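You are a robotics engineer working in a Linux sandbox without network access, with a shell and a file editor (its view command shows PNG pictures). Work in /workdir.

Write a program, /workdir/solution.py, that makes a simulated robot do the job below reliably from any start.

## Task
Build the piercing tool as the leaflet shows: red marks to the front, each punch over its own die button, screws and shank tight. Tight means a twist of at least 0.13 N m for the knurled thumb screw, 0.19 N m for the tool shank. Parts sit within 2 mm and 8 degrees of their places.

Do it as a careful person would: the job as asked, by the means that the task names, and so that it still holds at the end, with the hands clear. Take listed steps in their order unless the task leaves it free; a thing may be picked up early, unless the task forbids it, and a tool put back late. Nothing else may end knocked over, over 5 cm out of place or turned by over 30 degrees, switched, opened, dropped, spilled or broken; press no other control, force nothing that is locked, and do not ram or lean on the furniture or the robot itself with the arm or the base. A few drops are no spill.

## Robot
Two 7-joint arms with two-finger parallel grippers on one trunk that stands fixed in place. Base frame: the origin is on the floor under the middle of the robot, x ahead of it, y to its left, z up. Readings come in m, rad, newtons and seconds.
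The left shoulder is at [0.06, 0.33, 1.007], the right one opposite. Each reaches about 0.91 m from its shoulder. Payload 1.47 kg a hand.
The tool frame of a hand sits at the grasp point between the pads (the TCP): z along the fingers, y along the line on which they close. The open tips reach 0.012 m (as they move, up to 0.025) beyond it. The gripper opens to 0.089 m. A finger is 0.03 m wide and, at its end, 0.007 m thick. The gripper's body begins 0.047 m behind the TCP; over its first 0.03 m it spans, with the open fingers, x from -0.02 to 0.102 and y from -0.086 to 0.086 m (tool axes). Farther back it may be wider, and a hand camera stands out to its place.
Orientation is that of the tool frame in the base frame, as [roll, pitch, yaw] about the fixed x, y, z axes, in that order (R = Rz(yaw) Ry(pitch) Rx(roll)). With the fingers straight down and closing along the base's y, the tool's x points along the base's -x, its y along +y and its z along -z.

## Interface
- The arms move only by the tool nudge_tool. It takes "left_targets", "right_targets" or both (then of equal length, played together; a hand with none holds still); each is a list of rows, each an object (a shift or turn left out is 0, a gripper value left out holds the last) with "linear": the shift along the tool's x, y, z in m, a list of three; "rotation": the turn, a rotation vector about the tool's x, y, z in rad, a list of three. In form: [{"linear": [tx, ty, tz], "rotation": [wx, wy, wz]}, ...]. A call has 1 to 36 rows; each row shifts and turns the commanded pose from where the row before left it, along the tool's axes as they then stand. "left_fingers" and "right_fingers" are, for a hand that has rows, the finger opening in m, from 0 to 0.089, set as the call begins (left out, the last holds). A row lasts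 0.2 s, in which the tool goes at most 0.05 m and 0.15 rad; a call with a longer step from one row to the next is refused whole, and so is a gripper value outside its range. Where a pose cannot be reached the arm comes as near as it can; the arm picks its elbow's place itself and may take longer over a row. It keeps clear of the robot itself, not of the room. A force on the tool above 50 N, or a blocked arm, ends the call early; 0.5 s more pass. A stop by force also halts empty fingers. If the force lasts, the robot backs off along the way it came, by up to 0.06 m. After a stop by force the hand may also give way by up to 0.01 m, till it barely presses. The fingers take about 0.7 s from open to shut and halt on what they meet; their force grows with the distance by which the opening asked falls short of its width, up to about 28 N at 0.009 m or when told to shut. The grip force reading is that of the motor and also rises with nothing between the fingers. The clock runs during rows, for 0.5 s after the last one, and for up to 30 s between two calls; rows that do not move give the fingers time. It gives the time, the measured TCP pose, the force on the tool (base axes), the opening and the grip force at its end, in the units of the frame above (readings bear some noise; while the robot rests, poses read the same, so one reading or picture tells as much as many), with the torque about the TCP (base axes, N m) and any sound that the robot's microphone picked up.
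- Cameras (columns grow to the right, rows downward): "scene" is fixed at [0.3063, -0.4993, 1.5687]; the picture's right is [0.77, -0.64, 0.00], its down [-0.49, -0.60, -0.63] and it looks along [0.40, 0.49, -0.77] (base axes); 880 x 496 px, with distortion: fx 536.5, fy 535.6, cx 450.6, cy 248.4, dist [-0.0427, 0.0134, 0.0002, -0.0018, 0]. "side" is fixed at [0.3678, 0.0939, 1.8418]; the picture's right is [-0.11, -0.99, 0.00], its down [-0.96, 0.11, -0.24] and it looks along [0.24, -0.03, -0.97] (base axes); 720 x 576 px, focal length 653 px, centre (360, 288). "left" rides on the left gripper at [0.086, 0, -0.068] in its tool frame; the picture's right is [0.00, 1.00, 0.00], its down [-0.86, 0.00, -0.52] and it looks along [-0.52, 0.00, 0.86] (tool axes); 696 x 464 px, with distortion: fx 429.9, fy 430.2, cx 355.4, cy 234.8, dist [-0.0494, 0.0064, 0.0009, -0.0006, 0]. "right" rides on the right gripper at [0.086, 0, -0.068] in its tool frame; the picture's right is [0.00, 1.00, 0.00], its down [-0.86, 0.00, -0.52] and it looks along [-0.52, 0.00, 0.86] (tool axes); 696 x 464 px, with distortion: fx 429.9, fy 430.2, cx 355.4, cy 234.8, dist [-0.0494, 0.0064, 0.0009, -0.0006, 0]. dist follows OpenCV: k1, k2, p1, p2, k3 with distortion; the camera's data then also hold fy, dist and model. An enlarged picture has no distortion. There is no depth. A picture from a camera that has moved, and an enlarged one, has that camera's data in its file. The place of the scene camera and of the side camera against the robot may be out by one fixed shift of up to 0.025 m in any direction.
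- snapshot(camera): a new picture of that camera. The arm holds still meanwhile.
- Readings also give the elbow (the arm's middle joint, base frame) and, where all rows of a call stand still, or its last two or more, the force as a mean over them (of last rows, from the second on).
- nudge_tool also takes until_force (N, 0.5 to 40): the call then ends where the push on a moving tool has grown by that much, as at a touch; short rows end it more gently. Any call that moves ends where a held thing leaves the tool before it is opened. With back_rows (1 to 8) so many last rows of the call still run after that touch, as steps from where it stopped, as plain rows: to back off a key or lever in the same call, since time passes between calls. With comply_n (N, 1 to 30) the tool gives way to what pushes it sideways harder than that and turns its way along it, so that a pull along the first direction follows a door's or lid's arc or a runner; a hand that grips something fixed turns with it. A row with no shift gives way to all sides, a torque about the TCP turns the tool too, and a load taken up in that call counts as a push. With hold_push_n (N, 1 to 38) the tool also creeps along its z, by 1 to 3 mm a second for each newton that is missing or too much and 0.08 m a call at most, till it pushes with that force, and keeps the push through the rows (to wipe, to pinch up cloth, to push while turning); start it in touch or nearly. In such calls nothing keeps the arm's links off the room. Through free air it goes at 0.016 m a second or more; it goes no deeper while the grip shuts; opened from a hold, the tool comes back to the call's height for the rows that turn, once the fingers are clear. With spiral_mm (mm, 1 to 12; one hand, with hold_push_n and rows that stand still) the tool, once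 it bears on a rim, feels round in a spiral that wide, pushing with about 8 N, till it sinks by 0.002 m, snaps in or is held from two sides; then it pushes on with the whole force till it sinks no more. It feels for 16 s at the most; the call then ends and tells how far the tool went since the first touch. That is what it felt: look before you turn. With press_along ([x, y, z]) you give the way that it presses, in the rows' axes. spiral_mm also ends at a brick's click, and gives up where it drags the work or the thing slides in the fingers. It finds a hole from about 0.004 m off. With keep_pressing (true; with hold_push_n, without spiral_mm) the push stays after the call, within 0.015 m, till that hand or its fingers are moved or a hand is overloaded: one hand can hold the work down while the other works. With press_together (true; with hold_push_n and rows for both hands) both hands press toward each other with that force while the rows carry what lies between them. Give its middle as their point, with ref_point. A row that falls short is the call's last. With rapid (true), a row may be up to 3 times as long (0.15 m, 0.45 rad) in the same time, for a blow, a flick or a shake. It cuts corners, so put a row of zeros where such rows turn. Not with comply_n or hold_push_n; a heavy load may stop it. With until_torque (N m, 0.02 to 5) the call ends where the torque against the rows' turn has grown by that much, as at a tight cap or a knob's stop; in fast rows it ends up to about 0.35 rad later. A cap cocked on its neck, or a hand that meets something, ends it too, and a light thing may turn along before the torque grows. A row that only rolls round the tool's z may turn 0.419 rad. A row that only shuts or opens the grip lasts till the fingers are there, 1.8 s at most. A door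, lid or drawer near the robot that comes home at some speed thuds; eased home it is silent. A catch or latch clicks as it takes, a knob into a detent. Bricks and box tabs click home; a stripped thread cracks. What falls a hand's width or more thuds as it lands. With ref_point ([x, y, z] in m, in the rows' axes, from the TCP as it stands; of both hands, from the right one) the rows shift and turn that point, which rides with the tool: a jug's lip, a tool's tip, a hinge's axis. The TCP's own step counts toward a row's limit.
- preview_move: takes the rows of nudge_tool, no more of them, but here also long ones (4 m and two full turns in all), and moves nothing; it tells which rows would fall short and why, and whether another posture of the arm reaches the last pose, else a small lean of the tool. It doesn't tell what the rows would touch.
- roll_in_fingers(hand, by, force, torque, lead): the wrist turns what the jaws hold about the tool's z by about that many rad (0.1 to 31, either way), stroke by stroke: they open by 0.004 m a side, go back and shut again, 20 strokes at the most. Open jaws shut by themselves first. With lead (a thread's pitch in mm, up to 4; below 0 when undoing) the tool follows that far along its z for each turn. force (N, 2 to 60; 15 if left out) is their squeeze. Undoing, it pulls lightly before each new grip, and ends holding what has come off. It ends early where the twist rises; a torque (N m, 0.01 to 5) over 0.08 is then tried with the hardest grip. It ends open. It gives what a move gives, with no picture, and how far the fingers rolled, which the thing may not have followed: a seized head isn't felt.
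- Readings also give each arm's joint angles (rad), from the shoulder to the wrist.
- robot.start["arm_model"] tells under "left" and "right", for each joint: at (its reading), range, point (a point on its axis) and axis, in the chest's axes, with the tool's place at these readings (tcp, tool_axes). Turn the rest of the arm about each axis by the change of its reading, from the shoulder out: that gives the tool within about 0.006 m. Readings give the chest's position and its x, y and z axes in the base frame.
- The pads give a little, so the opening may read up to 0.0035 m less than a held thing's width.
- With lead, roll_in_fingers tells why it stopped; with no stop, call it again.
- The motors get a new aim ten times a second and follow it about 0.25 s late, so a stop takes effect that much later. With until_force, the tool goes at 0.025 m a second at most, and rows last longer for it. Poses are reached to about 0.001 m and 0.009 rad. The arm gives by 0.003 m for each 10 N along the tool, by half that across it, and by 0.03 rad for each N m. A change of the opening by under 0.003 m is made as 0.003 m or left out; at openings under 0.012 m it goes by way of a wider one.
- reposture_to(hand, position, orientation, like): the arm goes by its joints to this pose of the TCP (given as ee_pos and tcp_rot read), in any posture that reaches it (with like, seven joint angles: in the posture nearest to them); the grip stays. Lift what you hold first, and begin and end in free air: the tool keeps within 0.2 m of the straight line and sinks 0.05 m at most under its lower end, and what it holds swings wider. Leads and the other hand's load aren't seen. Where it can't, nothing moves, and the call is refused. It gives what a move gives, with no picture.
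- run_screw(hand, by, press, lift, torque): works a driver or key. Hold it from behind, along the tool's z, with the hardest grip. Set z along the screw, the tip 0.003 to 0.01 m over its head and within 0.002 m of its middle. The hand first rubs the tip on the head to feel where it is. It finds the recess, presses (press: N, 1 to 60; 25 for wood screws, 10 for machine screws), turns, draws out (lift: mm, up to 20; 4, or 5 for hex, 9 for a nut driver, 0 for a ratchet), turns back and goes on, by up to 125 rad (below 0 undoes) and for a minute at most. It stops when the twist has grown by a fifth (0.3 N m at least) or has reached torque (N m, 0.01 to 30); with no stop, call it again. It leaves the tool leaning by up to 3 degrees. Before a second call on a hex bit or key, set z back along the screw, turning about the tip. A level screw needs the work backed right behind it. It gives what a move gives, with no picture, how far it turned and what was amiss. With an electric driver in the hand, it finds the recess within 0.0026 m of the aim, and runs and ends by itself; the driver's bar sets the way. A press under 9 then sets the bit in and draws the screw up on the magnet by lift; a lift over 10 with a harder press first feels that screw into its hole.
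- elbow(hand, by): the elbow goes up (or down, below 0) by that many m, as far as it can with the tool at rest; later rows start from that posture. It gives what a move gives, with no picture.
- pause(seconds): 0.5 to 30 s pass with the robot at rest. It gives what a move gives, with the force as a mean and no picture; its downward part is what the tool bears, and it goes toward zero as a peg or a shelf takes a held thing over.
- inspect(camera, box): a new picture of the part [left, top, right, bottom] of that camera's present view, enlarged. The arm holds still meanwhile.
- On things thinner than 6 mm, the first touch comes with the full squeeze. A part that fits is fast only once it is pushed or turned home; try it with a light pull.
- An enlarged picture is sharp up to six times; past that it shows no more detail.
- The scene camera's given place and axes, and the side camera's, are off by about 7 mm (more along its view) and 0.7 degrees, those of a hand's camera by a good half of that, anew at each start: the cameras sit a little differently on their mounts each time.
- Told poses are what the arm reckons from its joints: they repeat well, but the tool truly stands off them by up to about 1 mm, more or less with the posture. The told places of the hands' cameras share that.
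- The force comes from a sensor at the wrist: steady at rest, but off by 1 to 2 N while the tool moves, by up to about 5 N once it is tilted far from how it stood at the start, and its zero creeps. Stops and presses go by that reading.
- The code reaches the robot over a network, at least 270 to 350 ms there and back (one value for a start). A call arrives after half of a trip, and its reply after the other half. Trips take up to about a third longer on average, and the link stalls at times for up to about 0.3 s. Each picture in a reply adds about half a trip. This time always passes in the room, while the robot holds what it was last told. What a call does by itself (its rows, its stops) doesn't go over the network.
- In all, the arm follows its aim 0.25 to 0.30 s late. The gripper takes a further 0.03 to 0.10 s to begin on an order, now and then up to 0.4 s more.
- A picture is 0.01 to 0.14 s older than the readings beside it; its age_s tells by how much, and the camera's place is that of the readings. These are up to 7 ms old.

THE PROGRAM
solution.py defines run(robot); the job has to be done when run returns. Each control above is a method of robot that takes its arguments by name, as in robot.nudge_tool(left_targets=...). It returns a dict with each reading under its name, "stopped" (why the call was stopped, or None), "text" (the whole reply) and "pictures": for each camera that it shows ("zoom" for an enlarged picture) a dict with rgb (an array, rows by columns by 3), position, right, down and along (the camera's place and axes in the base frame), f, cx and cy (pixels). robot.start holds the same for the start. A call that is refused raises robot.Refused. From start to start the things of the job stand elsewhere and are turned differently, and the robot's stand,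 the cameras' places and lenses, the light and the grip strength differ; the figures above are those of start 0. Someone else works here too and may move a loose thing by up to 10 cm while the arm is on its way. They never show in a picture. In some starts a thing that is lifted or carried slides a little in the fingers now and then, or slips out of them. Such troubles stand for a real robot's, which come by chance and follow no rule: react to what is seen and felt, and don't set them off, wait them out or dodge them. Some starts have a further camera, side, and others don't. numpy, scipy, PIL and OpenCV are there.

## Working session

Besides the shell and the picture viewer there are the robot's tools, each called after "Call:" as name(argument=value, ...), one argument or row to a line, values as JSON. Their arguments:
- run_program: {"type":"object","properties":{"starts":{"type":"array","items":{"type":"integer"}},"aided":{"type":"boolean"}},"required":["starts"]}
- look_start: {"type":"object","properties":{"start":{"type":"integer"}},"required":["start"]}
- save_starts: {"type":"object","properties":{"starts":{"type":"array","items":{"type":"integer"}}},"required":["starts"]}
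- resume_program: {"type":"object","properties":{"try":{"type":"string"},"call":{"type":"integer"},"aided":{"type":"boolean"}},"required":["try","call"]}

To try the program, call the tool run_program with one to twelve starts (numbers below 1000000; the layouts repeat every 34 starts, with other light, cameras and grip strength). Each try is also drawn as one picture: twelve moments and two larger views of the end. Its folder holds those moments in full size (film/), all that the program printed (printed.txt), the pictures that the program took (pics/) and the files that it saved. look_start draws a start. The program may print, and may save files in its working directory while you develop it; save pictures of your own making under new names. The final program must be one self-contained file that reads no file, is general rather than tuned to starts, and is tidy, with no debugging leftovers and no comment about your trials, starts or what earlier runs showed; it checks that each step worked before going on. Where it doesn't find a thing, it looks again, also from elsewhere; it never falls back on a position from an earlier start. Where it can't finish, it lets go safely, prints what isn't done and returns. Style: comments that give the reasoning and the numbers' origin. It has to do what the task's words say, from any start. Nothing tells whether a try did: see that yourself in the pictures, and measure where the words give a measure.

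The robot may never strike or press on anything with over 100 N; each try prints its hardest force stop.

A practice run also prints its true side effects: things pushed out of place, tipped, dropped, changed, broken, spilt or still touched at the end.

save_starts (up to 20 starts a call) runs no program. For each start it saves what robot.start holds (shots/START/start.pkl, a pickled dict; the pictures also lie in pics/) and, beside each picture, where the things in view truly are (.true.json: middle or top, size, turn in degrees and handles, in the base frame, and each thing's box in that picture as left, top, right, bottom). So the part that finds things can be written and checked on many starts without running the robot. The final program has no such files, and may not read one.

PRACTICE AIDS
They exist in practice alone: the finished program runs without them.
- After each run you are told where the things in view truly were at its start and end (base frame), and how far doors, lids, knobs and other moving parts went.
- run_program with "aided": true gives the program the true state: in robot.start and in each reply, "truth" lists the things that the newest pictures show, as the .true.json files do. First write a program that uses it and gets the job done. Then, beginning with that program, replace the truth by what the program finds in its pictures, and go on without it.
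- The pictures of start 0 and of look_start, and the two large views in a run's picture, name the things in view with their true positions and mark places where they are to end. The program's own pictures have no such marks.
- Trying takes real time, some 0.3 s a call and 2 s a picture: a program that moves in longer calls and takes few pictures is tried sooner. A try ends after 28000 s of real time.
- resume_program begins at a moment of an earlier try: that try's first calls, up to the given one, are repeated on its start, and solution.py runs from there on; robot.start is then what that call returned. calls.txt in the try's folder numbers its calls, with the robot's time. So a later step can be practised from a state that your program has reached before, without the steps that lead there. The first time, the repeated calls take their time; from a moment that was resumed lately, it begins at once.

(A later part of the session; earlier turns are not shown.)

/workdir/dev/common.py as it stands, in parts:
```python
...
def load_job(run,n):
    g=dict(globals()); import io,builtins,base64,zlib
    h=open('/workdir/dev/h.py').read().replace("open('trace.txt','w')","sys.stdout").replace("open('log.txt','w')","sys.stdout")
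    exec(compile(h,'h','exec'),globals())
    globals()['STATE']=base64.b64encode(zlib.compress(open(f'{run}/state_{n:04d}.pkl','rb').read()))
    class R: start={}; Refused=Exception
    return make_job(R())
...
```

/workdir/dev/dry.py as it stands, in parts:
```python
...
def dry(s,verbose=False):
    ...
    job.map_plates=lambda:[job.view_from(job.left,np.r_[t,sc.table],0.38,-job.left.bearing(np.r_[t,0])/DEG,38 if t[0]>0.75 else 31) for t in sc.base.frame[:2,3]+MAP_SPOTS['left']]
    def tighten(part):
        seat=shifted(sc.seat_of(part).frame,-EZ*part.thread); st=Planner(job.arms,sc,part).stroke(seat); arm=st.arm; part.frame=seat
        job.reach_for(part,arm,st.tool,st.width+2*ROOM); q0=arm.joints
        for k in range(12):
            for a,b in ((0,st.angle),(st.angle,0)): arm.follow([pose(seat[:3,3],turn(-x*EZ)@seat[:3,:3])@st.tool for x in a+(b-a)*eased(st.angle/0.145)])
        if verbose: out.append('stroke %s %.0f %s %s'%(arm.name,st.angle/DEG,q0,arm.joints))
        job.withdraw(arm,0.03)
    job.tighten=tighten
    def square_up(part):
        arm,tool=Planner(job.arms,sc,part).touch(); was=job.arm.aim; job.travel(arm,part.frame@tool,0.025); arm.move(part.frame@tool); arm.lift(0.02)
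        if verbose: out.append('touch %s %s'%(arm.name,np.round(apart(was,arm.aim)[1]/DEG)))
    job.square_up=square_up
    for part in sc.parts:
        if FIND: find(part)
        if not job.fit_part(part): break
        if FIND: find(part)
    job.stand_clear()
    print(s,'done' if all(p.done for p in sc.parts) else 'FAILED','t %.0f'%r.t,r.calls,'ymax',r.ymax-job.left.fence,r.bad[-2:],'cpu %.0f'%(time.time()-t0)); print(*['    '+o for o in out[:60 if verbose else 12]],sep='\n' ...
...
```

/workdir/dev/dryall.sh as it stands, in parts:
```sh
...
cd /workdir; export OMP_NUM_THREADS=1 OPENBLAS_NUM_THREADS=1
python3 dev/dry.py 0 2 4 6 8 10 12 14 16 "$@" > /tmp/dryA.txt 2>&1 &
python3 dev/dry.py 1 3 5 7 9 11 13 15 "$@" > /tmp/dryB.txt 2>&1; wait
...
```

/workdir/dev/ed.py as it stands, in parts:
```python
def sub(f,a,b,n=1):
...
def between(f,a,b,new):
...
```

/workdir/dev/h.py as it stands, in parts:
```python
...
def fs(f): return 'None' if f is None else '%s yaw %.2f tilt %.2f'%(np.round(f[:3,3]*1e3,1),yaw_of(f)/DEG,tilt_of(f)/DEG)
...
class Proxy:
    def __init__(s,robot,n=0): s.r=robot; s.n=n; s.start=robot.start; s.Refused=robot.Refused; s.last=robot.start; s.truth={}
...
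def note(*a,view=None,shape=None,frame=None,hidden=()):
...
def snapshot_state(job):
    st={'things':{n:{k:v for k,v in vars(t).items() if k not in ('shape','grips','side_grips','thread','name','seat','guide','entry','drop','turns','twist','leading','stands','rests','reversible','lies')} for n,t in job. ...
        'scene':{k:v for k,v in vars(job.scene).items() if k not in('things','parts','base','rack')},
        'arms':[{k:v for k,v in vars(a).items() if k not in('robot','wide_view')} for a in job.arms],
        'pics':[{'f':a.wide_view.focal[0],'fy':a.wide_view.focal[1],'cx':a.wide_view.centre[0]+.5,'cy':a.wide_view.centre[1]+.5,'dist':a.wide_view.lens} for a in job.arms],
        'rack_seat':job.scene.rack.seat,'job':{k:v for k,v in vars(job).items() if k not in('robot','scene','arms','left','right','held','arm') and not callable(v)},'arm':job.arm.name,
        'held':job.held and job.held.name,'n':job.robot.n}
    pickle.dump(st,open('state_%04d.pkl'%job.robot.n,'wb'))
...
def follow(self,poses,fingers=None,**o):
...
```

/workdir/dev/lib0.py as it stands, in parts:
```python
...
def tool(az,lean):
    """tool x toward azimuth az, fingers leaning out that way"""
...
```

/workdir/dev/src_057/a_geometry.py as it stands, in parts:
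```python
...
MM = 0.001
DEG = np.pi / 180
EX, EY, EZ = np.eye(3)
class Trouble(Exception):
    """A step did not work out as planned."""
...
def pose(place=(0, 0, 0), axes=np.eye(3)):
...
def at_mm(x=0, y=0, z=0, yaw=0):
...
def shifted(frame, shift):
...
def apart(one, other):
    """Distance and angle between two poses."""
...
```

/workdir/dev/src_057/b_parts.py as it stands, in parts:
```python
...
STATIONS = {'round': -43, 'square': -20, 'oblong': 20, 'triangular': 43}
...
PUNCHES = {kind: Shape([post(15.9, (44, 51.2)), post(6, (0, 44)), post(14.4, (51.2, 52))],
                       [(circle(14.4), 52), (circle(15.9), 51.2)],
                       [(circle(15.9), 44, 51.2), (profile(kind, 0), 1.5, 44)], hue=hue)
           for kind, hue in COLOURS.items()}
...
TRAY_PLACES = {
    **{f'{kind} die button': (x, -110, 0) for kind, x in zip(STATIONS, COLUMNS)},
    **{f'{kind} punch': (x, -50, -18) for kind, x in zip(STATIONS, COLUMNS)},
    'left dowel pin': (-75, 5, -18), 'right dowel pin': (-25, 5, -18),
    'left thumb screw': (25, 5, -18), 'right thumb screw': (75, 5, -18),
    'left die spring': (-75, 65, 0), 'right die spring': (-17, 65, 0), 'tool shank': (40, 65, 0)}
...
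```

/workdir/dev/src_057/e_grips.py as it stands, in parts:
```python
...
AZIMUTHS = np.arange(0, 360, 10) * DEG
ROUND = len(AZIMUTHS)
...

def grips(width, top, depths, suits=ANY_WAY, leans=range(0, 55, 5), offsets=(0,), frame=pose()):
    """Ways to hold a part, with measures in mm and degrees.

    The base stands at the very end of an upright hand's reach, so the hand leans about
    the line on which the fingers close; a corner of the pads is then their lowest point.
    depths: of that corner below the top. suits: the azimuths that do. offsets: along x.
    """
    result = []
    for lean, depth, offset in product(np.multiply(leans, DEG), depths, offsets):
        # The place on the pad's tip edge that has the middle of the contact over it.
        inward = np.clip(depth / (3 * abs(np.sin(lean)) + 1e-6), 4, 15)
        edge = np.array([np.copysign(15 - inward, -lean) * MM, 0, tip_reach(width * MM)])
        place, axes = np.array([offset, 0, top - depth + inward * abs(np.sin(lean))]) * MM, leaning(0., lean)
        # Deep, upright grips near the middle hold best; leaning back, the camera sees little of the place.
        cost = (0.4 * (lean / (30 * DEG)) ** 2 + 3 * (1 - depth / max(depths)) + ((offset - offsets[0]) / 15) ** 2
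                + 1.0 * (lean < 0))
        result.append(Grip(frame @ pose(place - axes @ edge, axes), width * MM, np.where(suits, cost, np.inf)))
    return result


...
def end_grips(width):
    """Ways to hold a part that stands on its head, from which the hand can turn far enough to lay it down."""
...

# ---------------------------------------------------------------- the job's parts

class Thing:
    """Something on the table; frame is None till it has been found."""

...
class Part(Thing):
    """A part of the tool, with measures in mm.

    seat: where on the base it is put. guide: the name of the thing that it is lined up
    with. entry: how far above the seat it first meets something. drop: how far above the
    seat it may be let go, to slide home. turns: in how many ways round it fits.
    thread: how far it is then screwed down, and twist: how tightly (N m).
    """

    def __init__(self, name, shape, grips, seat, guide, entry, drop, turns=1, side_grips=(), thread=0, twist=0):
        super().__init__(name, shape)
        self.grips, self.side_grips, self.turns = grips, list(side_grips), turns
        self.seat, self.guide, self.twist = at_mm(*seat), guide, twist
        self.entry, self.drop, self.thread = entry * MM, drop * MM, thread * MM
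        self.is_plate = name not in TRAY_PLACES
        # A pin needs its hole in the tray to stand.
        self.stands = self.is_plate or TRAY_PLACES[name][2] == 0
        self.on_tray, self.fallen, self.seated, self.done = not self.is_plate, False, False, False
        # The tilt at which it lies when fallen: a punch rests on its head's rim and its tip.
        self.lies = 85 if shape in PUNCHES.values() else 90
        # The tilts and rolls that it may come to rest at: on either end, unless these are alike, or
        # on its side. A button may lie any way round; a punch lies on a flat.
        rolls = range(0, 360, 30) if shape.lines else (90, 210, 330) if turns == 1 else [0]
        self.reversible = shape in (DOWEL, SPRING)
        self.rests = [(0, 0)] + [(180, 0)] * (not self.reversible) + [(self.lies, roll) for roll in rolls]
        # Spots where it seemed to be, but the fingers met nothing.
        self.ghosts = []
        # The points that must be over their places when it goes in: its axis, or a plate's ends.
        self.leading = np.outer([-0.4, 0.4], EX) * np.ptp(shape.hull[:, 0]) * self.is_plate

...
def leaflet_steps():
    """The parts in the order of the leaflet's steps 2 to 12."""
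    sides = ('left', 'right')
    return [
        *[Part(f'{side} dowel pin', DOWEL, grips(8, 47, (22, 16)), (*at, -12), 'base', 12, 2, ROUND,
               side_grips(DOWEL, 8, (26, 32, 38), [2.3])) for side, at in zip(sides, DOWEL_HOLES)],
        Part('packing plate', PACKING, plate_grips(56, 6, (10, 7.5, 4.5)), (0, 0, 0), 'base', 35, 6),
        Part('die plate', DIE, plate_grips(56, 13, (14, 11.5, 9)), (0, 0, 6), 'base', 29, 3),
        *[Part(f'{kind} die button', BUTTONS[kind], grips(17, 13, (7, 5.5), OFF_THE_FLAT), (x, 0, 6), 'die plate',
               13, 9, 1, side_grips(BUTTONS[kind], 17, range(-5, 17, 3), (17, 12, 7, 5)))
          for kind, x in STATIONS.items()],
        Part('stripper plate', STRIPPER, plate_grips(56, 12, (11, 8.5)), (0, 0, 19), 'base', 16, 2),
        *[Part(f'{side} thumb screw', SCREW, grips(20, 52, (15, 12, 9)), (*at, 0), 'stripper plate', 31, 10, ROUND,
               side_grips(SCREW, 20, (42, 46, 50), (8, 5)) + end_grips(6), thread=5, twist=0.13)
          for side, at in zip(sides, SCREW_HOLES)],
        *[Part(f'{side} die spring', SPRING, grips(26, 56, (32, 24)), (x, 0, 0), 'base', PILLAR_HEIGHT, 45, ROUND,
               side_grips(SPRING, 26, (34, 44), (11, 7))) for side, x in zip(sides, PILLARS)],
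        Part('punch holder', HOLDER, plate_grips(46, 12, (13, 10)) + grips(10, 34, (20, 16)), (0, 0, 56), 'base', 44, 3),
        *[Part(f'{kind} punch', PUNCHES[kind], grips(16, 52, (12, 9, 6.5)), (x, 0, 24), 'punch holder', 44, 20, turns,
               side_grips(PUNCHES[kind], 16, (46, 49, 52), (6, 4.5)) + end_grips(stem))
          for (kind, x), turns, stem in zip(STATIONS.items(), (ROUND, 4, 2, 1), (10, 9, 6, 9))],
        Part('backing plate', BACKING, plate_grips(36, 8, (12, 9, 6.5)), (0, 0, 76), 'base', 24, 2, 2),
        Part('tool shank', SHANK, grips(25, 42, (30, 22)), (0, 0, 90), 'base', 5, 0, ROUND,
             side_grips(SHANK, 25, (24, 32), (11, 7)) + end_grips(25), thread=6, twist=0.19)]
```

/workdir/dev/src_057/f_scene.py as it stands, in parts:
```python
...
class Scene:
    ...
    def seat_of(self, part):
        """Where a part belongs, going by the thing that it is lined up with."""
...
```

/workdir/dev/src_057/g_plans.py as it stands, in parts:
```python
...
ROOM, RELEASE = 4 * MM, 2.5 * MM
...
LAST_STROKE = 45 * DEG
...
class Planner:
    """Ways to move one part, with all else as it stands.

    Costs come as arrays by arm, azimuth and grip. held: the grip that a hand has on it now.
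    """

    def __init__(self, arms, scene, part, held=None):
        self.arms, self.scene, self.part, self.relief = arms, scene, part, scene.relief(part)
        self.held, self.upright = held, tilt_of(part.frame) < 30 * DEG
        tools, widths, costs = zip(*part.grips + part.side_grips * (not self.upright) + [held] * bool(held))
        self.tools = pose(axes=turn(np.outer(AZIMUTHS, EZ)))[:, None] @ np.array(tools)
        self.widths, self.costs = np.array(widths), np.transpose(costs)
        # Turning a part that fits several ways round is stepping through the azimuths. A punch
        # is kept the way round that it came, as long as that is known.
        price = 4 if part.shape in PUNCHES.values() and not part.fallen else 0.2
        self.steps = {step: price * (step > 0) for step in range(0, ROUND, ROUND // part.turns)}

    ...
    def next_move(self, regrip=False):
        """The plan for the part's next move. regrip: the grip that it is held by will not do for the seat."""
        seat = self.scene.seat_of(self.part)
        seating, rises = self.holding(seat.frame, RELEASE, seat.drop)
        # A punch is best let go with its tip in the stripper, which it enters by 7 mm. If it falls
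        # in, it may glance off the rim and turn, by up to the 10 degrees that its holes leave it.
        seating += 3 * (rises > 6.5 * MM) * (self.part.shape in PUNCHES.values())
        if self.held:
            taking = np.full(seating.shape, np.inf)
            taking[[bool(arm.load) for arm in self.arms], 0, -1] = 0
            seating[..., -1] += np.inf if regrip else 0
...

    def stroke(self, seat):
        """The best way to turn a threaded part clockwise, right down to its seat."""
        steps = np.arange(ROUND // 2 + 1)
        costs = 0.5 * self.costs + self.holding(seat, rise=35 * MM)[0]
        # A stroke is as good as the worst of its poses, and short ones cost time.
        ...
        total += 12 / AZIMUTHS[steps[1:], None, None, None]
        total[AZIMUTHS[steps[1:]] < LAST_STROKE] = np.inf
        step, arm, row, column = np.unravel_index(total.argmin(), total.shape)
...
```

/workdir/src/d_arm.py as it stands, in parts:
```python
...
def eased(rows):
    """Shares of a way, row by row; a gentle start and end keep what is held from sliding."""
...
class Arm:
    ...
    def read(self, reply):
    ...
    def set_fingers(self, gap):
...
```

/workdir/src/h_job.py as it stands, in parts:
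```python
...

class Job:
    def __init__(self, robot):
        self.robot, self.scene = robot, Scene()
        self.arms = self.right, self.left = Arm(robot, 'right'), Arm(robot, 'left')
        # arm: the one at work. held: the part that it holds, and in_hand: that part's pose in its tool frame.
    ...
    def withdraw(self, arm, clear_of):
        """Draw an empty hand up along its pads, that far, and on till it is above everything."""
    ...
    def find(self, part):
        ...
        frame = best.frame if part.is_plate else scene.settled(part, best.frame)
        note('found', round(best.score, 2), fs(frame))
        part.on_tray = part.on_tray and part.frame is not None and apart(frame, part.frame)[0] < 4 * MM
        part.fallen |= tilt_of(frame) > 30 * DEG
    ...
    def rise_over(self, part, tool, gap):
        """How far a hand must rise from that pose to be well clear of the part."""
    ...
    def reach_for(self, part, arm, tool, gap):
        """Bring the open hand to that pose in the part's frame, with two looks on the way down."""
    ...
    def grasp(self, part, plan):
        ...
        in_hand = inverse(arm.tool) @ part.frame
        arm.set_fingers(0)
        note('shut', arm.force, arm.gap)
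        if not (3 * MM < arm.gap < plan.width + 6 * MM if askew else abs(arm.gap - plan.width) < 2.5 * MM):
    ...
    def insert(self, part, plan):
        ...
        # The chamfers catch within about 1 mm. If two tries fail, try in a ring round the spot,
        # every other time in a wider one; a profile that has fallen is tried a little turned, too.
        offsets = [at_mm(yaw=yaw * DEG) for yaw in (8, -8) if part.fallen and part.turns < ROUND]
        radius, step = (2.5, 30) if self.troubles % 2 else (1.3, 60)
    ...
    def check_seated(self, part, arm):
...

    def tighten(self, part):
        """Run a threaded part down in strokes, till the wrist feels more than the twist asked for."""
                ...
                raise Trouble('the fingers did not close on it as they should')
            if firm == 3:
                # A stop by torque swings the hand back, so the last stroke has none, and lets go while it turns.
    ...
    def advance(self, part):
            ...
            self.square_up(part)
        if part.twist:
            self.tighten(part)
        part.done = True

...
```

```bash
cd /workdir; python3 - <<'EOF'
exec(open('/workdir/dev/ed.py').read())
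f='src/e_grips.py'
sub(f,"leans=range(0, 55, 5), offsets=(0,), frame=pose()):","leans=range(0, 55, 5), offsets=(0,), frame=pose(), most=15):")
sub(f,"""    depths: of that corner below the top. suits: the azimuths that do. offsets: along x.
""","""    depths: of that corner below the top. suits: the azimuths that do. offsets: along x.
    most: how far in from that corner the part may be held.
""")
sub(f,"inward = np.clip(depth / (3 * abs(np.sin(lean)) + 1e-6), 4, 15)","inward = np.clip(depth / (3 * abs(np.sin(lean)) + 1e-6), 4, most)")
sub(f,"""    thread: how far it is then screwed down, and twist: how tightly (N m).
""","""    thread: how far it is then screwed down, and twist: how tightly (N m).
    play: how far it can turn each way in its seat (rad), if it has to be centred there.
""")
sub(f,"""entry, drop, turns=1, side_grips=(), thread=0, twist=0):""","""entry, drop, turns=1, side_grips=(),
                 thread=0, twist=0, play=0):""")
sub(f,"self.seat, self.guide, self.twist = at_mm(*seat), guide, twist","self.seat, self.guide, self.twist, self.play = at_mm(*seat), guide, twist, play")
sub(f,"        self.is_plate = name not in TRAY_PLACES\n","        self.is_plate, self.is_punch = name not in TRAY_PLACES, shape in PUNCHES.values()\n")
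sub(f,"85 if shape in PUNCHES.values() else 90","85 if self.is_punch else 90")
sub(f,"""(46, 49, 52), (6, 4.5)) + end_grips(stem))
          for (kind, x), turns, stem in zip(STATIONS.items(), (ROUND, 4, 2, 1), (10, 9, 6, 9))],""","""(46, 49, 52), (6, 4.5)) + end_grips(stem), play=play * DEG)
          for (kind, x), turns, stem, play in zip(STATIONS.items(), (ROUND, 4, 2, 1), (10, 9, 6, 9), (0, 0, 10, 0))],""")
sub(f,"""

# ---------------------------------------------------------------- the job's parts
""","""

# A punch in its seat is held by the very corners of the pads, to keep clear of the holder's stud.
HEAD_GRIPS = grips(16, 52, (6, 5.3), leans=range(5, 40, 5), most=3)


# ---------------------------------------------------------------- the job's parts
""")
f='src/g_plans.py'
sub(f,"""    Costs come as arrays by arm, azimuth and grip. held: the grip that a hand has on it now.
""","""    Costs come as arrays by arm, azimuth and grip. held: the grip that a hand has on it now.
    choice: the grips to choose from, in place of the part's own.
""")
sub(f,"def __init__(self, arms, scene, part, held=None):","def __init__(self, arms, scene, part, held=None, choice=None):")
sub(f,"zip(*part.grips + part.side_grips * (not self.upright) + [held] * bool(held))","zip(*choice or part.grips + part.side_grips * (not self.upright) + [held] * bool(held))")
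sub(f,"""A punch
        # is kept the way round that it came, as long as that is known.
        price = 4 if part.shape in PUNCHES.values() and not part.fallen else 0.2""","""A punch
        # or a plate is kept the way round that it came, as long as that is known.
        price = 4 if (part.is_punch or part.is_plate) and not part.fallen else 0.2""")
sub(f,"""        # A punch is best let go with its tip in the stripper, which it enters by 7 mm. If it falls
        # in, it may glance off the rim and turn, by up to the 10 degrees that its holes leave it.
        seating += 3 * (rises > 6.5 * MM) * (self.part.shape in PUNCHES.values())
""","""        # A punch is best let go with its tip in the stripper, which it enters by 7 mm; else it may hit the rim.
        seating += 3 * (rises > 6.5 * MM) * self.part.is_punch
""")
sub(f,"""    def stroke(self, seat):
        \"\"\"The best way to turn a threaded part clockwise, right down to its seat.\"\"\"
        steps = np.arange(ROUND // 2 + 1)
""","""    def stroke(self, seat, shortest, longest=np.pi):
        \"\"\"The best way to turn a part clockwise by an angle between these, right down in its seat.\"\"\"
        steps = np.flatnonzero(AZIMUTHS < longest + DEG)
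""")
sub(f,"total[AZIMUTHS[steps[1:]] < LAST_STROKE] = np.inf","total[AZIMUTHS[steps[1:]] < shortest - DEG] = np.inf")
f='src/h_job.py'
sub(f,"""

class Job:
""","""

def swing(part, stroke, start, end, pace=1.0):
    \"\"\"Tool poses about a part's axis between two angles, clockwise from the start of a stroke.\"\"\"
    angles = start + (end - start) * np.r_[eased(abs(end - start) / 0.145 / pace), 1]
    return [part.frame @ at_mm(yaw=-angle) @ stroke.tool for angle in angles]


class Job:
""")
sub(f,"""        note('found', round(best.score, 2), fs(frame))
""","""        if part.is_plate and part.turns == 2 and part.frame is not None and apart(frame, part.frame)[1] > 90 * DEG:
            # It looks the same both ways round, and has more likely turned by the lesser angle.
            frame = frame @ at_mm(yaw=np.pi)
        note('found', round(best.score, 2), fs(frame))
""")
sub(f,"""every other time in a wider one; a profile that has fallen is tried a little turned, too.
        offsets = [at_mm(yaw=yaw * DEG) for yaw in (8, -8) if part.fallen and part.turns < ROUND]""","""every other time in a wider one. A profile whose turn is not well known is tried turned, too.
        offsets = [at_mm(yaw=yaw * DEG) for yaw in (8, -8) if (part.fallen or part.is_punch) and part.turns < ROUND]""")
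between(f,"    def tighten(self, part):","            arm.set_fingers(0)\n            if abs(arm.gap - stroke.width)",'''    def reach_to_turn(self, part, stroke, seat):
        """Bring the open hand round a part that stands in or over its seat. Returns the fingers' gap."""
        part.frame, gap = pose(part.frame[:3, 3], seat[:3, :3]), stroke.width + 2 * ROOM
        note('strokes', stroke.cost, stroke.arm.name, stroke.angle / DEG, np.arcsin(stroke.tool[2, 0]) / DEG, stroke.tool[:3, 3] * 1e3)
        self.reach_for(part, stroke.arm, stroke.tool, gap)
        part.frame = pose(part.frame[:3, 3], seat[:3, :3])
        return gap

    @staticmethod
    def close_to_turn(stroke):
        stroke.arm.set_fingers(0)
        if abs(stroke.arm.gap - stroke.width) > 2.5 * MM:
            raise Trouble('the fingers did not close on it as they should')

    def centre(self, part):
        """Turn a punch against its stop, where the pads slip on, and back to the middle of its play.

        Its round head hides how it has turned in the fingers and as it dropped. The oblong
        one has 10 degrees of play each way, which is more than the job allows.
        """
        seat, far = part.frame, 3 * part.play
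        stroke = Planner(self.arms, self.scene, part, choice=HEAD_GRIPS).stroke(seat, far, far)
        arm, gap = stroke.arm, self.reach_to_turn(part, stroke, seat)
        self.close_to_turn(stroke)
        arm.follow(swing(part, stroke, 0, far, 0.6))
        note('at the stop', arm.force, arm.torque, arm.gap)
        arm.follow(swing(part, stroke, far, far - part.play, 0.3))
        arm.set_fingers(gap)
        part.frame = seat
        self.withdraw(arm, self.rise_over(part, arm.tool, gap))
        self.check_seated(part, arm)

    def tighten(self, part):
        """Run a threaded part down in strokes, till the wrist feels more than the twist asked for."""
        seat = shifted(self.scene.seat_of(part).frame, -EZ * part.thread)
        stroke = Planner(self.arms, self.scene, part).stroke(seat, LAST_STROKE)
        arm, gap, firm = stroke.arm, self.reach_to_turn(part, stroke, seat), 0
        # The threads are about five turns long.
        for count in range(int(9 * 2 * np.pi / stroke.angle)):
''')
s=open(f).read()
a=s.index("            arm.set_fingers(0)\n            if abs(arm.gap - stroke.width)"); b=s.index("            if firm == 3:")
s=s[:a]+"            self.close_to_turn(stroke)\n"+s[b:]
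import re
t=s.index("    def tighten(self")
s=s[:t]+re.sub(r"swing\((?!part)","swing(part, stroke, ",s[t:])
s=s.replace("""        if part.twist:
            self.tighten(part)
""","""        if part.play:
            self.centre(part)
        if part.twist:
            self.tighten(part)
""")
open(f,'w').write(s)
sub('dev/dry.py',".stroke(seat);",".stroke(seat,LAST_STROKE);")
sub('dev/dry.py',"    job.tighten=tighten\n","""    job.tighten=tighten
    centre=job.centre
    def centre2(part):
        st=Planner(job.arms,sc,part,choice=HEAD_GRIPS).stroke(part.frame,3*part.play,3*part.play); g=st.tool
        out.append('centre %.1f %s az%.0f l%.0f'%(st.cost-12/st.angle,st.arm.name,np.arctan2(g[0,1],-g[1,1])/DEG,np.arcsin(g[2,0])/DEG)); r.width=st.width; centre(part)
    job.centre=centre2
""")
sub('dev/h.py',"'reversible','lies')","'reversible','lies','play','is_punch')")
EOF
cat dev/ed.py; sed -n '/def tighten/,/does not get tight/p' src/h_job.py; grep -n "PUNCHES.values" src/*.py; dev/dryall.sh; cat /tmp/dryA.txt /tmp/dryB.txt | grep -E "done|FAIL|centre|TROUBLE|backing|no route" | cut -c1-110 | paste - - | sed -E "s/\{[^}]*\}//"
```

```text
def sub(f,a,b,n=1):
    f='/workdir/'+f; s=open(f).read(); assert s.count(a)>=1,(f,a); open(f,'w').write(s.replace(a,b,n))
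def between(f,a,b,new):
    f='/workdir/'+f; s=open(f).read(); i=s.index(a); j=s.index(b,i); open(f,'w').write(s[:i]+new+s[j:])
    def tighten(self, part):
        """Run a threaded part down in strokes, till the wrist feels more than the twist asked for."""
        seat = shifted(self.scene.seat_of(part).frame, -EZ * part.thread)
        stroke = Planner(self.arms, self.scene, part).stroke(seat, LAST_STROKE)
        arm, gap, firm = stroke.arm, self.reach_to_turn(part, stroke, seat), 0
        # The threads are about five turns long.
        for count in range(int(9 * 2 * np.pi / stroke.angle)):
            self.close_to_turn(stroke)
            if firm == 3:
                # A stop by torque swings the hand back, so the last stroke has none, and lets go while it turns.
                arm.follow(swing(part, stroke, 0, 0.85 * LAST_STROKE, 0.6))
                note('last stroke', arm.force, arm.torque)
                arm.follow(swing(part, stroke, 0.85 * LAST_STROKE, LAST_STROKE, 0.3), fingers=gap)
                return self.withdraw(arm, self.rise_over(part, arm.tool, gap))
            stop = arm.follow(swing(part, stroke, 0, stroke.angle), until_torque=1.08 * part.twist)
            angle = np.pi / 2 - wrap(yaw_of(arm.tool @ inverse(seat @ stroke.tool)) + np.pi / 2)
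            # The pull that ends on letting go shows where the axis truly is: the arm gives 0.15 mm for each newton.
            pull = arm.force
            arm.set_fingers(gap)
            note('stroke %d turned %.0f' % (count, angle / DEG), pull - arm.force, part.frame[:3, 3] * 1e3, stop and stop[:50])
            part.frame = shifted(part.frame, (pull - arm.force) * [0.07 * MM, 0.07 * MM, 0])
            arm.follow(swing(part, stroke, angle, 0))
            if stop or count % 3 == 2:
                with suppress(Trouble):
                    part.frame[2, 3] = max(self.locate(part, arm)[2, 3], seat[2, 3])
                arm.follow(swing(part, stroke, 0, 0))
            # It is tight if it is right down and three strokes have met the twist. Not every
            # stroke does then, for the pads slip over the knurl at little more than that.
            firm += 'torque' in (stop or '') and part.frame[2, 3] < seat[2, 3] + 2.5 * MM
        raise Trouble('it does not get tight')
src/e_grips.py:106:        self.is_plate, self.is_punch = name not in TRAY_PLACES, shape in PUNCHES.values()
0 done t 1069 {'x': 2, 'reposture': 3, 'nudge': 403, 'elbow': 11} ymax [-0.13 -0.15] [] cpu 20
    packing plate  6.7 l az0 l15 at [21  0  5] w56 d0.0 spare 172 27 tw 101 69 to [711  30 761] y0
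    die plate PUSH 17.1 l az55 l20 at [-76 -15   9] w0 d0.0 spare 50 63 tw 25 19 to [831 100 739] y37
    die plate  12.4 l az0 l40 at [ 7  0 11] w56 d0.0 spare 34 226 tw 55 -11 to [576 -40 739] y60
    punch holder  7.4 l az-80 l40 at [ 1 -3 24] w10 d0.0 spare 126 208 tw -58 62 to [676 220 739] y120
    centre 2.2 left az40 l15
2 done t 1041 {'x': 2, 'reposture': 3, 'nudge': 392, 'elbow': 9} ymax [-0.12 -0.13] [] cpu 20
    stripper plate PUSH 14.9 l az104 l35 at [-21  51  16] w0 d0.0 spare 92 134 tw -34 -36 to [743 365 757] y31
    punch holder  7.2 l az-90 l35 at [ 0 -3 23] w10 d0.0 spare 45 170 tw -29 70 to [686 240 739] y120
    centre 2.2 left az40 l15
4 done t 991 {'x': 2, 'reposture': 3, 'nudge': 359, 'elbow': 11} ymax [-0.16 -0.27] [] cpu 11
    centre 0.5 left az30 l5
6 done t 1000 {'x': 2, 'reposture': 2, 'nudge': 375, 'elbow': 13} ymax [-0.11 -0.17] [] cpu 16
    stripper plate  16.7 l az180 l45 at [ 4  0 14] w56 d0.0 spare 6 324 tw 80 71 to [576 280 757] y-135
    centre 2.2 left az40 l15
8 done t 1143 {'x': 2, 'reposture': 4, 'nudge': 406, 'elbow': 16} ymax [-0.24 -0.2 ] [] cpu 21
    no route [ 2.4  -0.7  -2.1   2.4   0.18 -0.27 -1.  ] [703.1 166.6 887.9] yaw 40.00 tilt 135.00
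    stripper plate PUSH 34.6 l az-90 l53 at [ 77 -25  15] w0 d0.0 spare 21 34 tw 27 6 to [862 309 739] y146
    stripper plate PUSH 17.5 l az-56 l45 at [82 -4 14] w0 d0.0 spare 30 38 tw 6 0 to [848 278 739] y132
    stripper plate  8.7 l az0 l40 at [ 8  0 13] w56 d0.0 spare 30 302 tw -65 -75 to [556 420 757] y150
    centre 0.5 left az30 l5
10 done t 1096 {'x': 2, 'reposture': 4, 'nudge': 390, 'elbow': 18} ymax [-0.19 -0.14] [] cpu 20
    packing plate  6.1 l az0 l10 at [12  0  4] w56 d4.6 spare 190 39 tw 117 72 to [711  80 761] y0
    punch holder PUSH 16.3 l az-85 l63 at [-35  27  15] w0 d0.0 spare 77 32 tw 7 7 to [897 429 739] y-173
    punch holder  7.4 l az-70 l45 at [ 1 -4 25] w10 d0.0 spare 31 181 tw -36 57 to [596 -80 739] y90
    centre 1.3 left az30 l10
12 done t 988 {'x': 2, 'reposture': 3, 'nudge': 377, 'elbow': 6} ymax [-0.12 -0.14] [] cpu 17
    packing plate  7.3 l az0 l15 at [21  0  5] w56 d0.0 spare 134 27 tw 108 69 to [711  30 761] y0
    die plate  6.4 l az0 l10 at [-6  0  7] w56 d2.4 spare 51 28 tw 106 69 to [711  30 767] y0
    stripper plate PUSH 14.4 l az102 l32 at [ 3 63  1] w0 d0.0 spare 73 117 tw -8 -9 to [745 280 751] y-20
    centre 2.2 left az40 l15
14 done t 991 {'x': 2, 'reposture': 2, 'nudge': 373, 'elbow': 14} ymax [-0.12 -0.13] [] cpu 15
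    packing plate  9.1 l az0 l15 at [23  0  2] w56 d2.7 spare 197 26 tw 108 69 to [711  30 761] y0
    stripper plate  8.0 l az0 l10 at [6 0 4] w56 d0.2 spare 33 23 tw 103 68 to [711  30 780] y0
    punch holder  6.5 l az-70 l20 at [ 0  0 19] w10 d0.0 spare 52 151 tw -26 56 to [686 250 739] y105
    centre 2.2 left az40 l15
16 done t 1009 {'x': 2, 'reposture': 3, 'nudge': 377, 'elbow': 9} ymax [-0.15 -0.16] [] cpu 15
    die plate  11.4 l az180 l5 at [0 0 3] w56 d0.0 spare 156 240 tw -94 59 to [556 300 757] y-150
    centre 2.2 left az40 l15
1 done t 1011 {'x': 2, 'reposture': 2, 'nudge': 381, 'elbow': 10} ymax [-0.15 -0.16] [] cpu 17
    packing plate  6.4 l az0 l20 at [29  0  1] w56 d5.3 spare 183 32 tw 89 71 to [711  30 761] y0
    die plate PUSH 15.0 l az-15 l20 at [ 84 -12   2] w0 d0.0 spare 52 94 tw 20 21 to [682 203 739] y78
    centre 2.2 left az40 l15
3 done t 985 {'x': 2, 'reposture': 3, 'nudge': 373, 'elbow': 11} ymax [-0.12 -0.12] [] cpu 14
    packing plate  6.2 l az0 l20 at [25  0  4] w56 d6.0 spare 233 33 tw 94 71 to [711  30 761] y0
    stripper plate  13.6 l az180 l20 at [-16   0   6] w56 d0.0 spare 28 262 tw 71 -69 to [556 330 757] y-30
    centre 2.2 left az40 l15
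5 done t 984 {'x': 2, 'reposture': 3, 'nudge': 377, 'elbow': 5} ymax [-0.11 -0.14] [] cpu 15
    packing plate  6.5 l az0 l15 at [21  0  5] w56 d0.0 spare 183 27 tw 97 69 to [711  30 761] y0
    punch holder PUSH 21.0 l az98 l70 at [ 35 -26  18] w0 d0.0 spare 75 31 tw 6 6 to [924 412 739] y5
    centre 2.2 left az40 l15
7 done t 998 {'x': 2, 'reposture': 2, 'nudge': 377, 'elbow': 9} ymax [-0.11 -0.17] [] cpu 14
    packing plate  6.2 l az0 l20 at [25  0  4] w56 d6.0 spare 198 33 tw 93 71 to [711  30 761] y0
    stripper plate  10.1 l az180 l15 at [-4  0  7] w56 d0.0 spare 54 227 tw 5 68 to [586 340 757] y-150
    centre 2.2 left az40 l15
9 FAILED t 949 {'x': 2, 'reposture': 3, 'nudge': 377, 'elbow': 14} ymax [-0.13 -0.16] [] cpu 21
    packing plate  15.0 l az180 l0 at [0 0 2] w56 d0.0 spare 121 203 tw -84 -44 to [566 200 739] y-60
    packing plate  6.8 r az180 l20 at [-28   0   7] w56 d3.0 spare 48 29 tw 19 -70 to [711 -20 761] y0
    die plate  15.1 l az180 l25 at [-11   0   8] w56 d0.0 spare 37 266 tw -93 -57 to [566 200 739] y-60
    stripper plate PUSH 17.5 l az95 l35 at [ 6 51 15] w0 d0.0 spare 53 157 tw -7 -7 to [718 285 757] y-5
    stripper plate  9.6 l az180 l0 at [0 0 3] w56 d0.0 spare 62 203 tw -85 -29 to [566 200 739] y-75
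    TROUBLE oblong punch no hand has room to turn it
11 done t 1075 {'x': 2, 'reposture': 2, 'nudge': 401, 'elbow': 17} ymax [-0.17 -0.15] [] cpu 22
    packing plate  9.9 l az0 l10 at [12  0  4] w56 d4.6 spare 164 22 tw 114 68 to [711  30 761] y0
    stripper plate PUSH 20.6 l az75 l43 at [75 -7 18] w0 d0.0 spare 62 149 tw -38 -33 to [764 479 739] y-7
    stripper plate  11.9 l az180 l40 at [-8  0 13] w56 d0.0 spare 40 334 tw -88 1 to [566 200 739] y-105
    punch holder  6.9 l az-100 l25 at [ 0  0 20] w10 d0.0 spare 43 185 tw -4 67 to [636 170 739] y120
    centre 2.2 left az40 l15
13 done t 1032 {'x': 2, 'reposture': 3, 'nudge': 370, 'elbow': 15} ymax [-0.22 -0.2 ] [] cpu 14
    stripper plate  14.5 l az180 l40 at [-13   0  11] w56 d0.0 spare 13 142 tw -94 -109 to [596 420 757] y15
    centre 0.5 left az30 l5
15 FAILED t 902 {'x': 2, 'reposture': 3, 'nudge': 355, 'elbow': 15} ymax [-0.15 -0.16] [] cpu 17
    packing plate  15.1 l az180 l0 at [0 0 2] w56 d0.0 spare 243 203 tw -90 -44 to [566 200 739] y-60
    packing plate  6.7 r az180 l20 at [-28   0   7] w56 d3.0 spare 48 29 tw 19 -70 to [711 -20 761] y0
    die plate PUSH 16.0 l az-66 l35 at [ 82 -31   5] w0 d0.0 spare 57 49 tw -7 -16 to [779 169 739] y113
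    die plate  10.3 l az0 l25 at [31  0 10] w56 d2.0 spare 48 20 tw -43 69 to [711 -20 767] y0
    TROUBLE oblong punch no hand has room to turn it
0 done t 1069  ymax [-0.13 -0.15] [] cpu 20	    centre 2.2 left az40 l15
2 done t 1041  ymax [-0.12 -0.13] [] cpu 20	    centre 2.2 left az40 l15
4 done t 991  ymax [-0.16 -0.27] [] cpu 11	    centre 0.5 left az30 l5
6 done t 1000  ymax [-0.11 -0.17] [] cpu 16	    centre 2.2 left az40 l15
8 done t 1143  ymax [-0.24 -0.2 ] [] cpu 21	    no route [ 2.4  -0.7  -2.1   2.4   0.18 -0.27 -1.  ] [703.1 166.6 887.9] yaw 40.00 tilt 135.00
    centre 0.5 left az30 l5	10 done t 1096  ymax [-0.19 -0.14] [] cpu 20
    centre 1.3 left az30 l10	12 done t 988  ymax [-0.12 -0.14] [] cpu 17
    centre 2.2 left az40 l15	14 done t 991  ymax [-0.12 -0.13] [] cpu 15
    centre 2.2 left az40 l15	16 done t 1009  ymax [-0.15 -0.16] [] cpu 15
    centre 2.2 left az40 l15	1 done t 1011  ymax [-0.15 -0.16] [] cpu 17
    centre 2.2 left az40 l15	3 done t 985  ymax [-0.12 -0.12] [] cpu 14
    centre 2.2 left az40 l15	5 done t 984  ymax [-0.11 -0.14] [] cpu 15
    centre 2.2 left az40 l15	7 done t 998  ymax [-0.11 -0.17] [] cpu 14
    centre 2.2 left az40 l15	9 FAILED t 949  ymax [-0.13 -0.16] [] cpu 21
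    TROUBLE oblong punch no hand has room to turn it	    TROUBLE oblong punch no hand has room to turn it
    TROUBLE oblong punch no hand has room to turn it	    TROUBLE oblong punch no hand has room to turn it
    TROUBLE oblong punch no hand has room to turn it	    TROUBLE oblong punch no hand has room to turn it
    TROUBLE oblong punch no hand has room to turn it	11 done t 1075  ymax [-0.17 -0.15] [] cpu 22
    centre 2.2 left az40 l15	13 done t 1032  ymax [-0.22 -0.2 ] [] cpu 14
    centre 0.5 left az30 l5	15 FAILED t 902  ymax [-0.15 -0.16] [] cpu 17
    TROUBLE oblong punch no hand has room to turn it	    TROUBLE oblong punch no hand has room to turn it
    TROUBLE oblong punch no hand has room to turn it	    TROUBLE oblong punch no hand has room to turn it
    TROUBLE oblong punch no hand has room to turn it	    TROUBLE oblong punch no hand has room to turn it
    TROUBLE oblong punch no hand has room to turn it	    TROUBLE oblong punch no hand has room to turn it
```

```bash
cd /workdir; wc -l src/*.py; cat src/e_grips.py
```

```text
   224 src/a_geometry.py
   219 src/b_parts.py
   313 src/c_vision.py
   299 src/d_arm.py
   155 src/e_grips.py
   233 src/f_scene.py
   354 src/g_plans.py
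   652 src/h_job.py
  2449 total


# ---------------------------------------------------------------- grips
AZIMUTHS = np.arange(0, 360, 10) * DEG
ROUND = len(AZIMUTHS)
# tool: the hand's pose in the part's frame. costs: for that pose turned about the part's z to each azimuth.
Grip = namedtuple('Grip', 'tool width costs')
ANY_WAY = np.ones(ROUND, bool)
# With the pads on a plate's long sides; on a button's round side, or one of them flat on its flat.
ACROSS = np.abs(wrap(AZIMUTHS, np.pi)) < DEG
OFF_THE_FLAT = ACROSS | (np.abs(wrap(AZIMUTHS, np.pi)) > 45 * DEG)


def grips(width, top, depths, suits=ANY_WAY, leans=range(0, 55, 5), offsets=(0,), frame=pose(), most=15):
    """Ways to hold a part, with measures in mm and degrees.

    The base stands at the very end of an upright hand's reach, so the hand leans about
    the line on which the fingers close; a corner of the pads is then their lowest point.
    depths: of that corner below the top. suits: the azimuths that do. offsets: along x.
    most: how far in from that corner the part may be held.
    """
    result = []
    for lean, depth, offset in product(np.multiply(leans, DEG), depths, offsets):
        # The place on the pad's tip edge that has the middle of the contact over it.
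        inward = np.clip(depth / (3 * abs(np.sin(lean)) + 1e-6), 4, most)
        edge = np.array([np.copysign(15 - inward, -lean) * MM, 0, tip_reach(width * MM)])
        place, axes = np.array([offset, 0, top - depth + inward * abs(np.sin(lean))]) * MM, leaning(0., lean)
        # Deep, upright grips near the middle hold best; leaning back, the camera sees little of the place.
        cost = (0.4 * (lean / (30 * DEG)) ** 2 + 3 * (1 - depth / max(depths)) + ((offset - offsets[0]) / 15) ** 2
                + 1.0 * (lean < 0))
        result.append(Grip(frame @ pose(place - axes @ edge, axes), width * MM, np.where(suits, cost, np.inf)))
    return result


def plate_grips(width, height, depths):
    return grips(width, height, depths, ACROSS, range(-20, 50, 5), sorted(range(-24, 25, 6), key=abs))


def rail_grips():
    """Ways to hold the rack by one of its rails, with the fingertips clear of its board."""
    return [grip for yaw in (90, -90) for grip in grips(8, 18, [8], ACROSS, range(0, 45, 10), (0, -35, 35, -70, 70),
                                                        at_mm(39, yaw=yaw * DEG))]


def side_grips(shape, width, heights, depths):
    """Ways to hold a round part that lies on its side: at these heights along it, that far past its axis.

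    To stand it up the hand turns by 90 degrees, from as far back as its camera allows
    to as far forward as its wrist does, or the other way.
    """
    body, result = shape.solids[0], []
    axis = carry(body.frame, np.outer(np.arange(-body.half[2], body.half[2], MM / 2), EZ))
    for way in (-1, 1):
        for grip in grips(width, 0, depths, ANY_WAY, (-40, -35, -30, 0, 25, 50, 55, 60), np.multiply(heights, way),
                          pose(axes=turn(-way * 90 * DEG * EY))):
            # The pads touch it along a line, which has to be long enough to keep it from swinging.
            x, _, z = carry(inverse(grip.tool), axis).T
            contact = np.sum((np.abs(x) < 15 * MM) & (z < tip_reach(grip.width))) / 2
            if contact > 3:
                result.append(grip._replace(costs=np.full(ROUND, 20 / contact)))
    return result


def end_grips(width):
    """Ways to hold a part that stands on its head, from which the hand can turn far enough to lay it down."""
    return grips(width, 0, [24], ANY_WAY, (-40, -35, -30, 50, 55, 60), (0, -5, 5), pose(axes=turn(np.pi * EX)))


# A punch in its seat is held by the very corners of the pads, to keep clear of the holder's stud.
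HEAD_GRIPS = grips(16, 52, (6, 5.3), leans=range(5, 40, 5), most=3)


# ---------------------------------------------------------------- the job's parts

class Thing:
    """Something on the table; frame is None till it has been found."""

    def __init__(self, name, shape):
        self.name, self.shape, self.frame = name, shape, None

    @property
    def solids(self):
        return [] if self.frame is None else [solid.moved(self.frame) for solid in self.shape.solids]

    @property
    def middle(self):
        return carry(self.frame, self.shape.middle)


class Part(Thing):
    """A part of the tool, with measures in mm.

    seat: where on the base it is put. guide: the name of the thing that it is lined up
    with. entry: how far above the seat it first meets something. drop: how far above the
    seat it may be let go, to slide home. turns: in how many ways round it fits.
    thread: how far it is then screwed down, and twist: how tightly (N m).
    play: how far it can turn each way in its seat (rad), if it has to be centred there.
    """

    def __init__(self, name, shape, grips, seat, guide, entry, drop, turns=1, side_grips=(),
                 thread=0, twist=0, play=0):
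        super().__init__(name, shape)
        self.grips, self.side_grips, self.turns = grips, list(side_grips), turns
        self.seat, self.guide, self.twist, self.play = at_mm(*seat), guide, twist, play
        self.entry, self.drop, self.thread = entry * MM, drop * MM, thread * MM
        self.is_plate, self.is_punch = name not in TRAY_PLACES, shape in PUNCHES.values()
        # A pin needs its hole in the tray to stand.
        self.stands = self.is_plate or TRAY_PLACES[name][2] == 0
        self.on_tray, self.fallen, self.seated, self.done = not self.is_plate, False, False, False
        # The tilt at which it lies when fallen: a punch rests on its head's rim and its tip.
        self.lies = 85 if self.is_punch else 90
        # The tilts and rolls that it may come to rest at: on either end, unless these are alike, or
        # on its side. A button may lie any way round; a punch lies on a flat.
        rolls = range(0, 360, 30) if shape.lines else (90, 210, 330) if turns == 1 else [0]
        self.reversible = shape in (DOWEL, SPRING)
        self.rests = [(0, 0)] + [(180, 0)] * (not self.reversible) + [(self.lies, roll) for roll in rolls]
        # Spots where it seemed to be, but the fingers met nothing.
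        self.ghosts = []
        # The points that must be over their places when it goes in: its axis, or a plate's ends.
        self.leading = np.outer([-0.4, 0.4], EX) * np.ptp(shape.hull[:, 0]) * self.is_plate

    def grounded(self, axes):
        """Its pose on level ground with these axes."""
        middle, skin = axes @ self.shape.middle, self.shape.skin @ axes.T
        return pose(-np.r_[middle[:2], skin[:, 2].min()], axes)

    def posture(self, tilt=0, roll=0):
        """The same when it is rolled about its axis and tipped over, in degrees."""
        return self.grounded(turn(tilt * DEG * EY) @ turn(roll * DEG * EZ))


def leaflet_steps():
    """The parts in the order of the leaflet's steps 2 to 12."""
    sides = ('left', 'right')
    return [
        *[Part(f'{side} dowel pin', DOWEL, grips(8, 47, (22, 16)), (*at, -12), 'base', 12, 2, ROUND,
               side_grips(DOWEL, 8, (26, 32, 38), [2.3])) for side, at in zip(sides, DOWEL_HOLES)],
        Part('packing plate', PACKING, plate_grips(56, 6, (10, 7.5, 4.5)), (0, 0, 0), 'base', 35, 6),
        Part('die plate', DIE, plate_grips(56, 13, (14, 11.5, 9)), (0, 0, 6), 'base', 29, 3),
        *[Part(f'{kind} die button', BUTTONS[kind], grips(17, 13, (7, 5.5), OFF_THE_FLAT), (x, 0, 6), 'die plate',
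               13, 9, 1, side_grips(BUTTONS[kind], 17, range(-5, 17, 3), (17, 12, 7, 5)))
          for kind, x in STATIONS.items()],
        Part('stripper plate', STRIPPER, plate_grips(56, 12, (11, 8.5)), (0, 0, 19), 'base', 16, 2),
        *[Part(f'{side} thumb screw', SCREW, grips(20, 52, (15, 12, 9)), (*at, 0), 'stripper plate', 31, 10, ROUND,
               side_grips(SCREW, 20, (42, 46, 50), (8, 5)) + end_grips(6), thread=5, twist=0.13)
          for side, at in zip(sides, SCREW_HOLES)],
        *[Part(f'{side} die spring', SPRING, grips(26, 56, (32, 24)), (x, 0, 0), 'base', PILLAR_HEIGHT, 45, ROUND,
               side_grips(SPRING, 26, (34, 44), (11, 7))) for side, x in zip(sides, PILLARS)],
        Part('punch holder', HOLDER, plate_grips(46, 12, (13, 10)) + grips(10, 34, (20, 16)), (0, 0, 56), 'base', 44, 3),
        *[Part(f'{kind} punch', PUNCHES[kind], grips(16, 52, (12, 9, 6.5)), (x, 0, 24), 'punch holder', 44, 20, turns,
               side_grips(PUNCHES[kind], 16, (46, 49, 52), (6, 4.5)) + end_grips(stem), play=play * DEG)
          for (kind, x), turns, stem, play in zip(STATIONS.items(), (ROUND, 4, 2, 1), (10, 9, 6, 9), (0, 0, 10, 0))],
        Part('backing plate', BACKING, plate_grips(36, 8, (12, 9, 6.5)), (0, 0, 76), 'base', 24, 2, 2),
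        Part('tool shank', SHANK, grips(25, 42, (30, 22)), (0, 0, 90), 'base', 5, 0, ROUND,
             side_grips(SHANK, 25, (24, 32), (11, 7)) + end_grips(25), thread=6, twist=0.19)]
```

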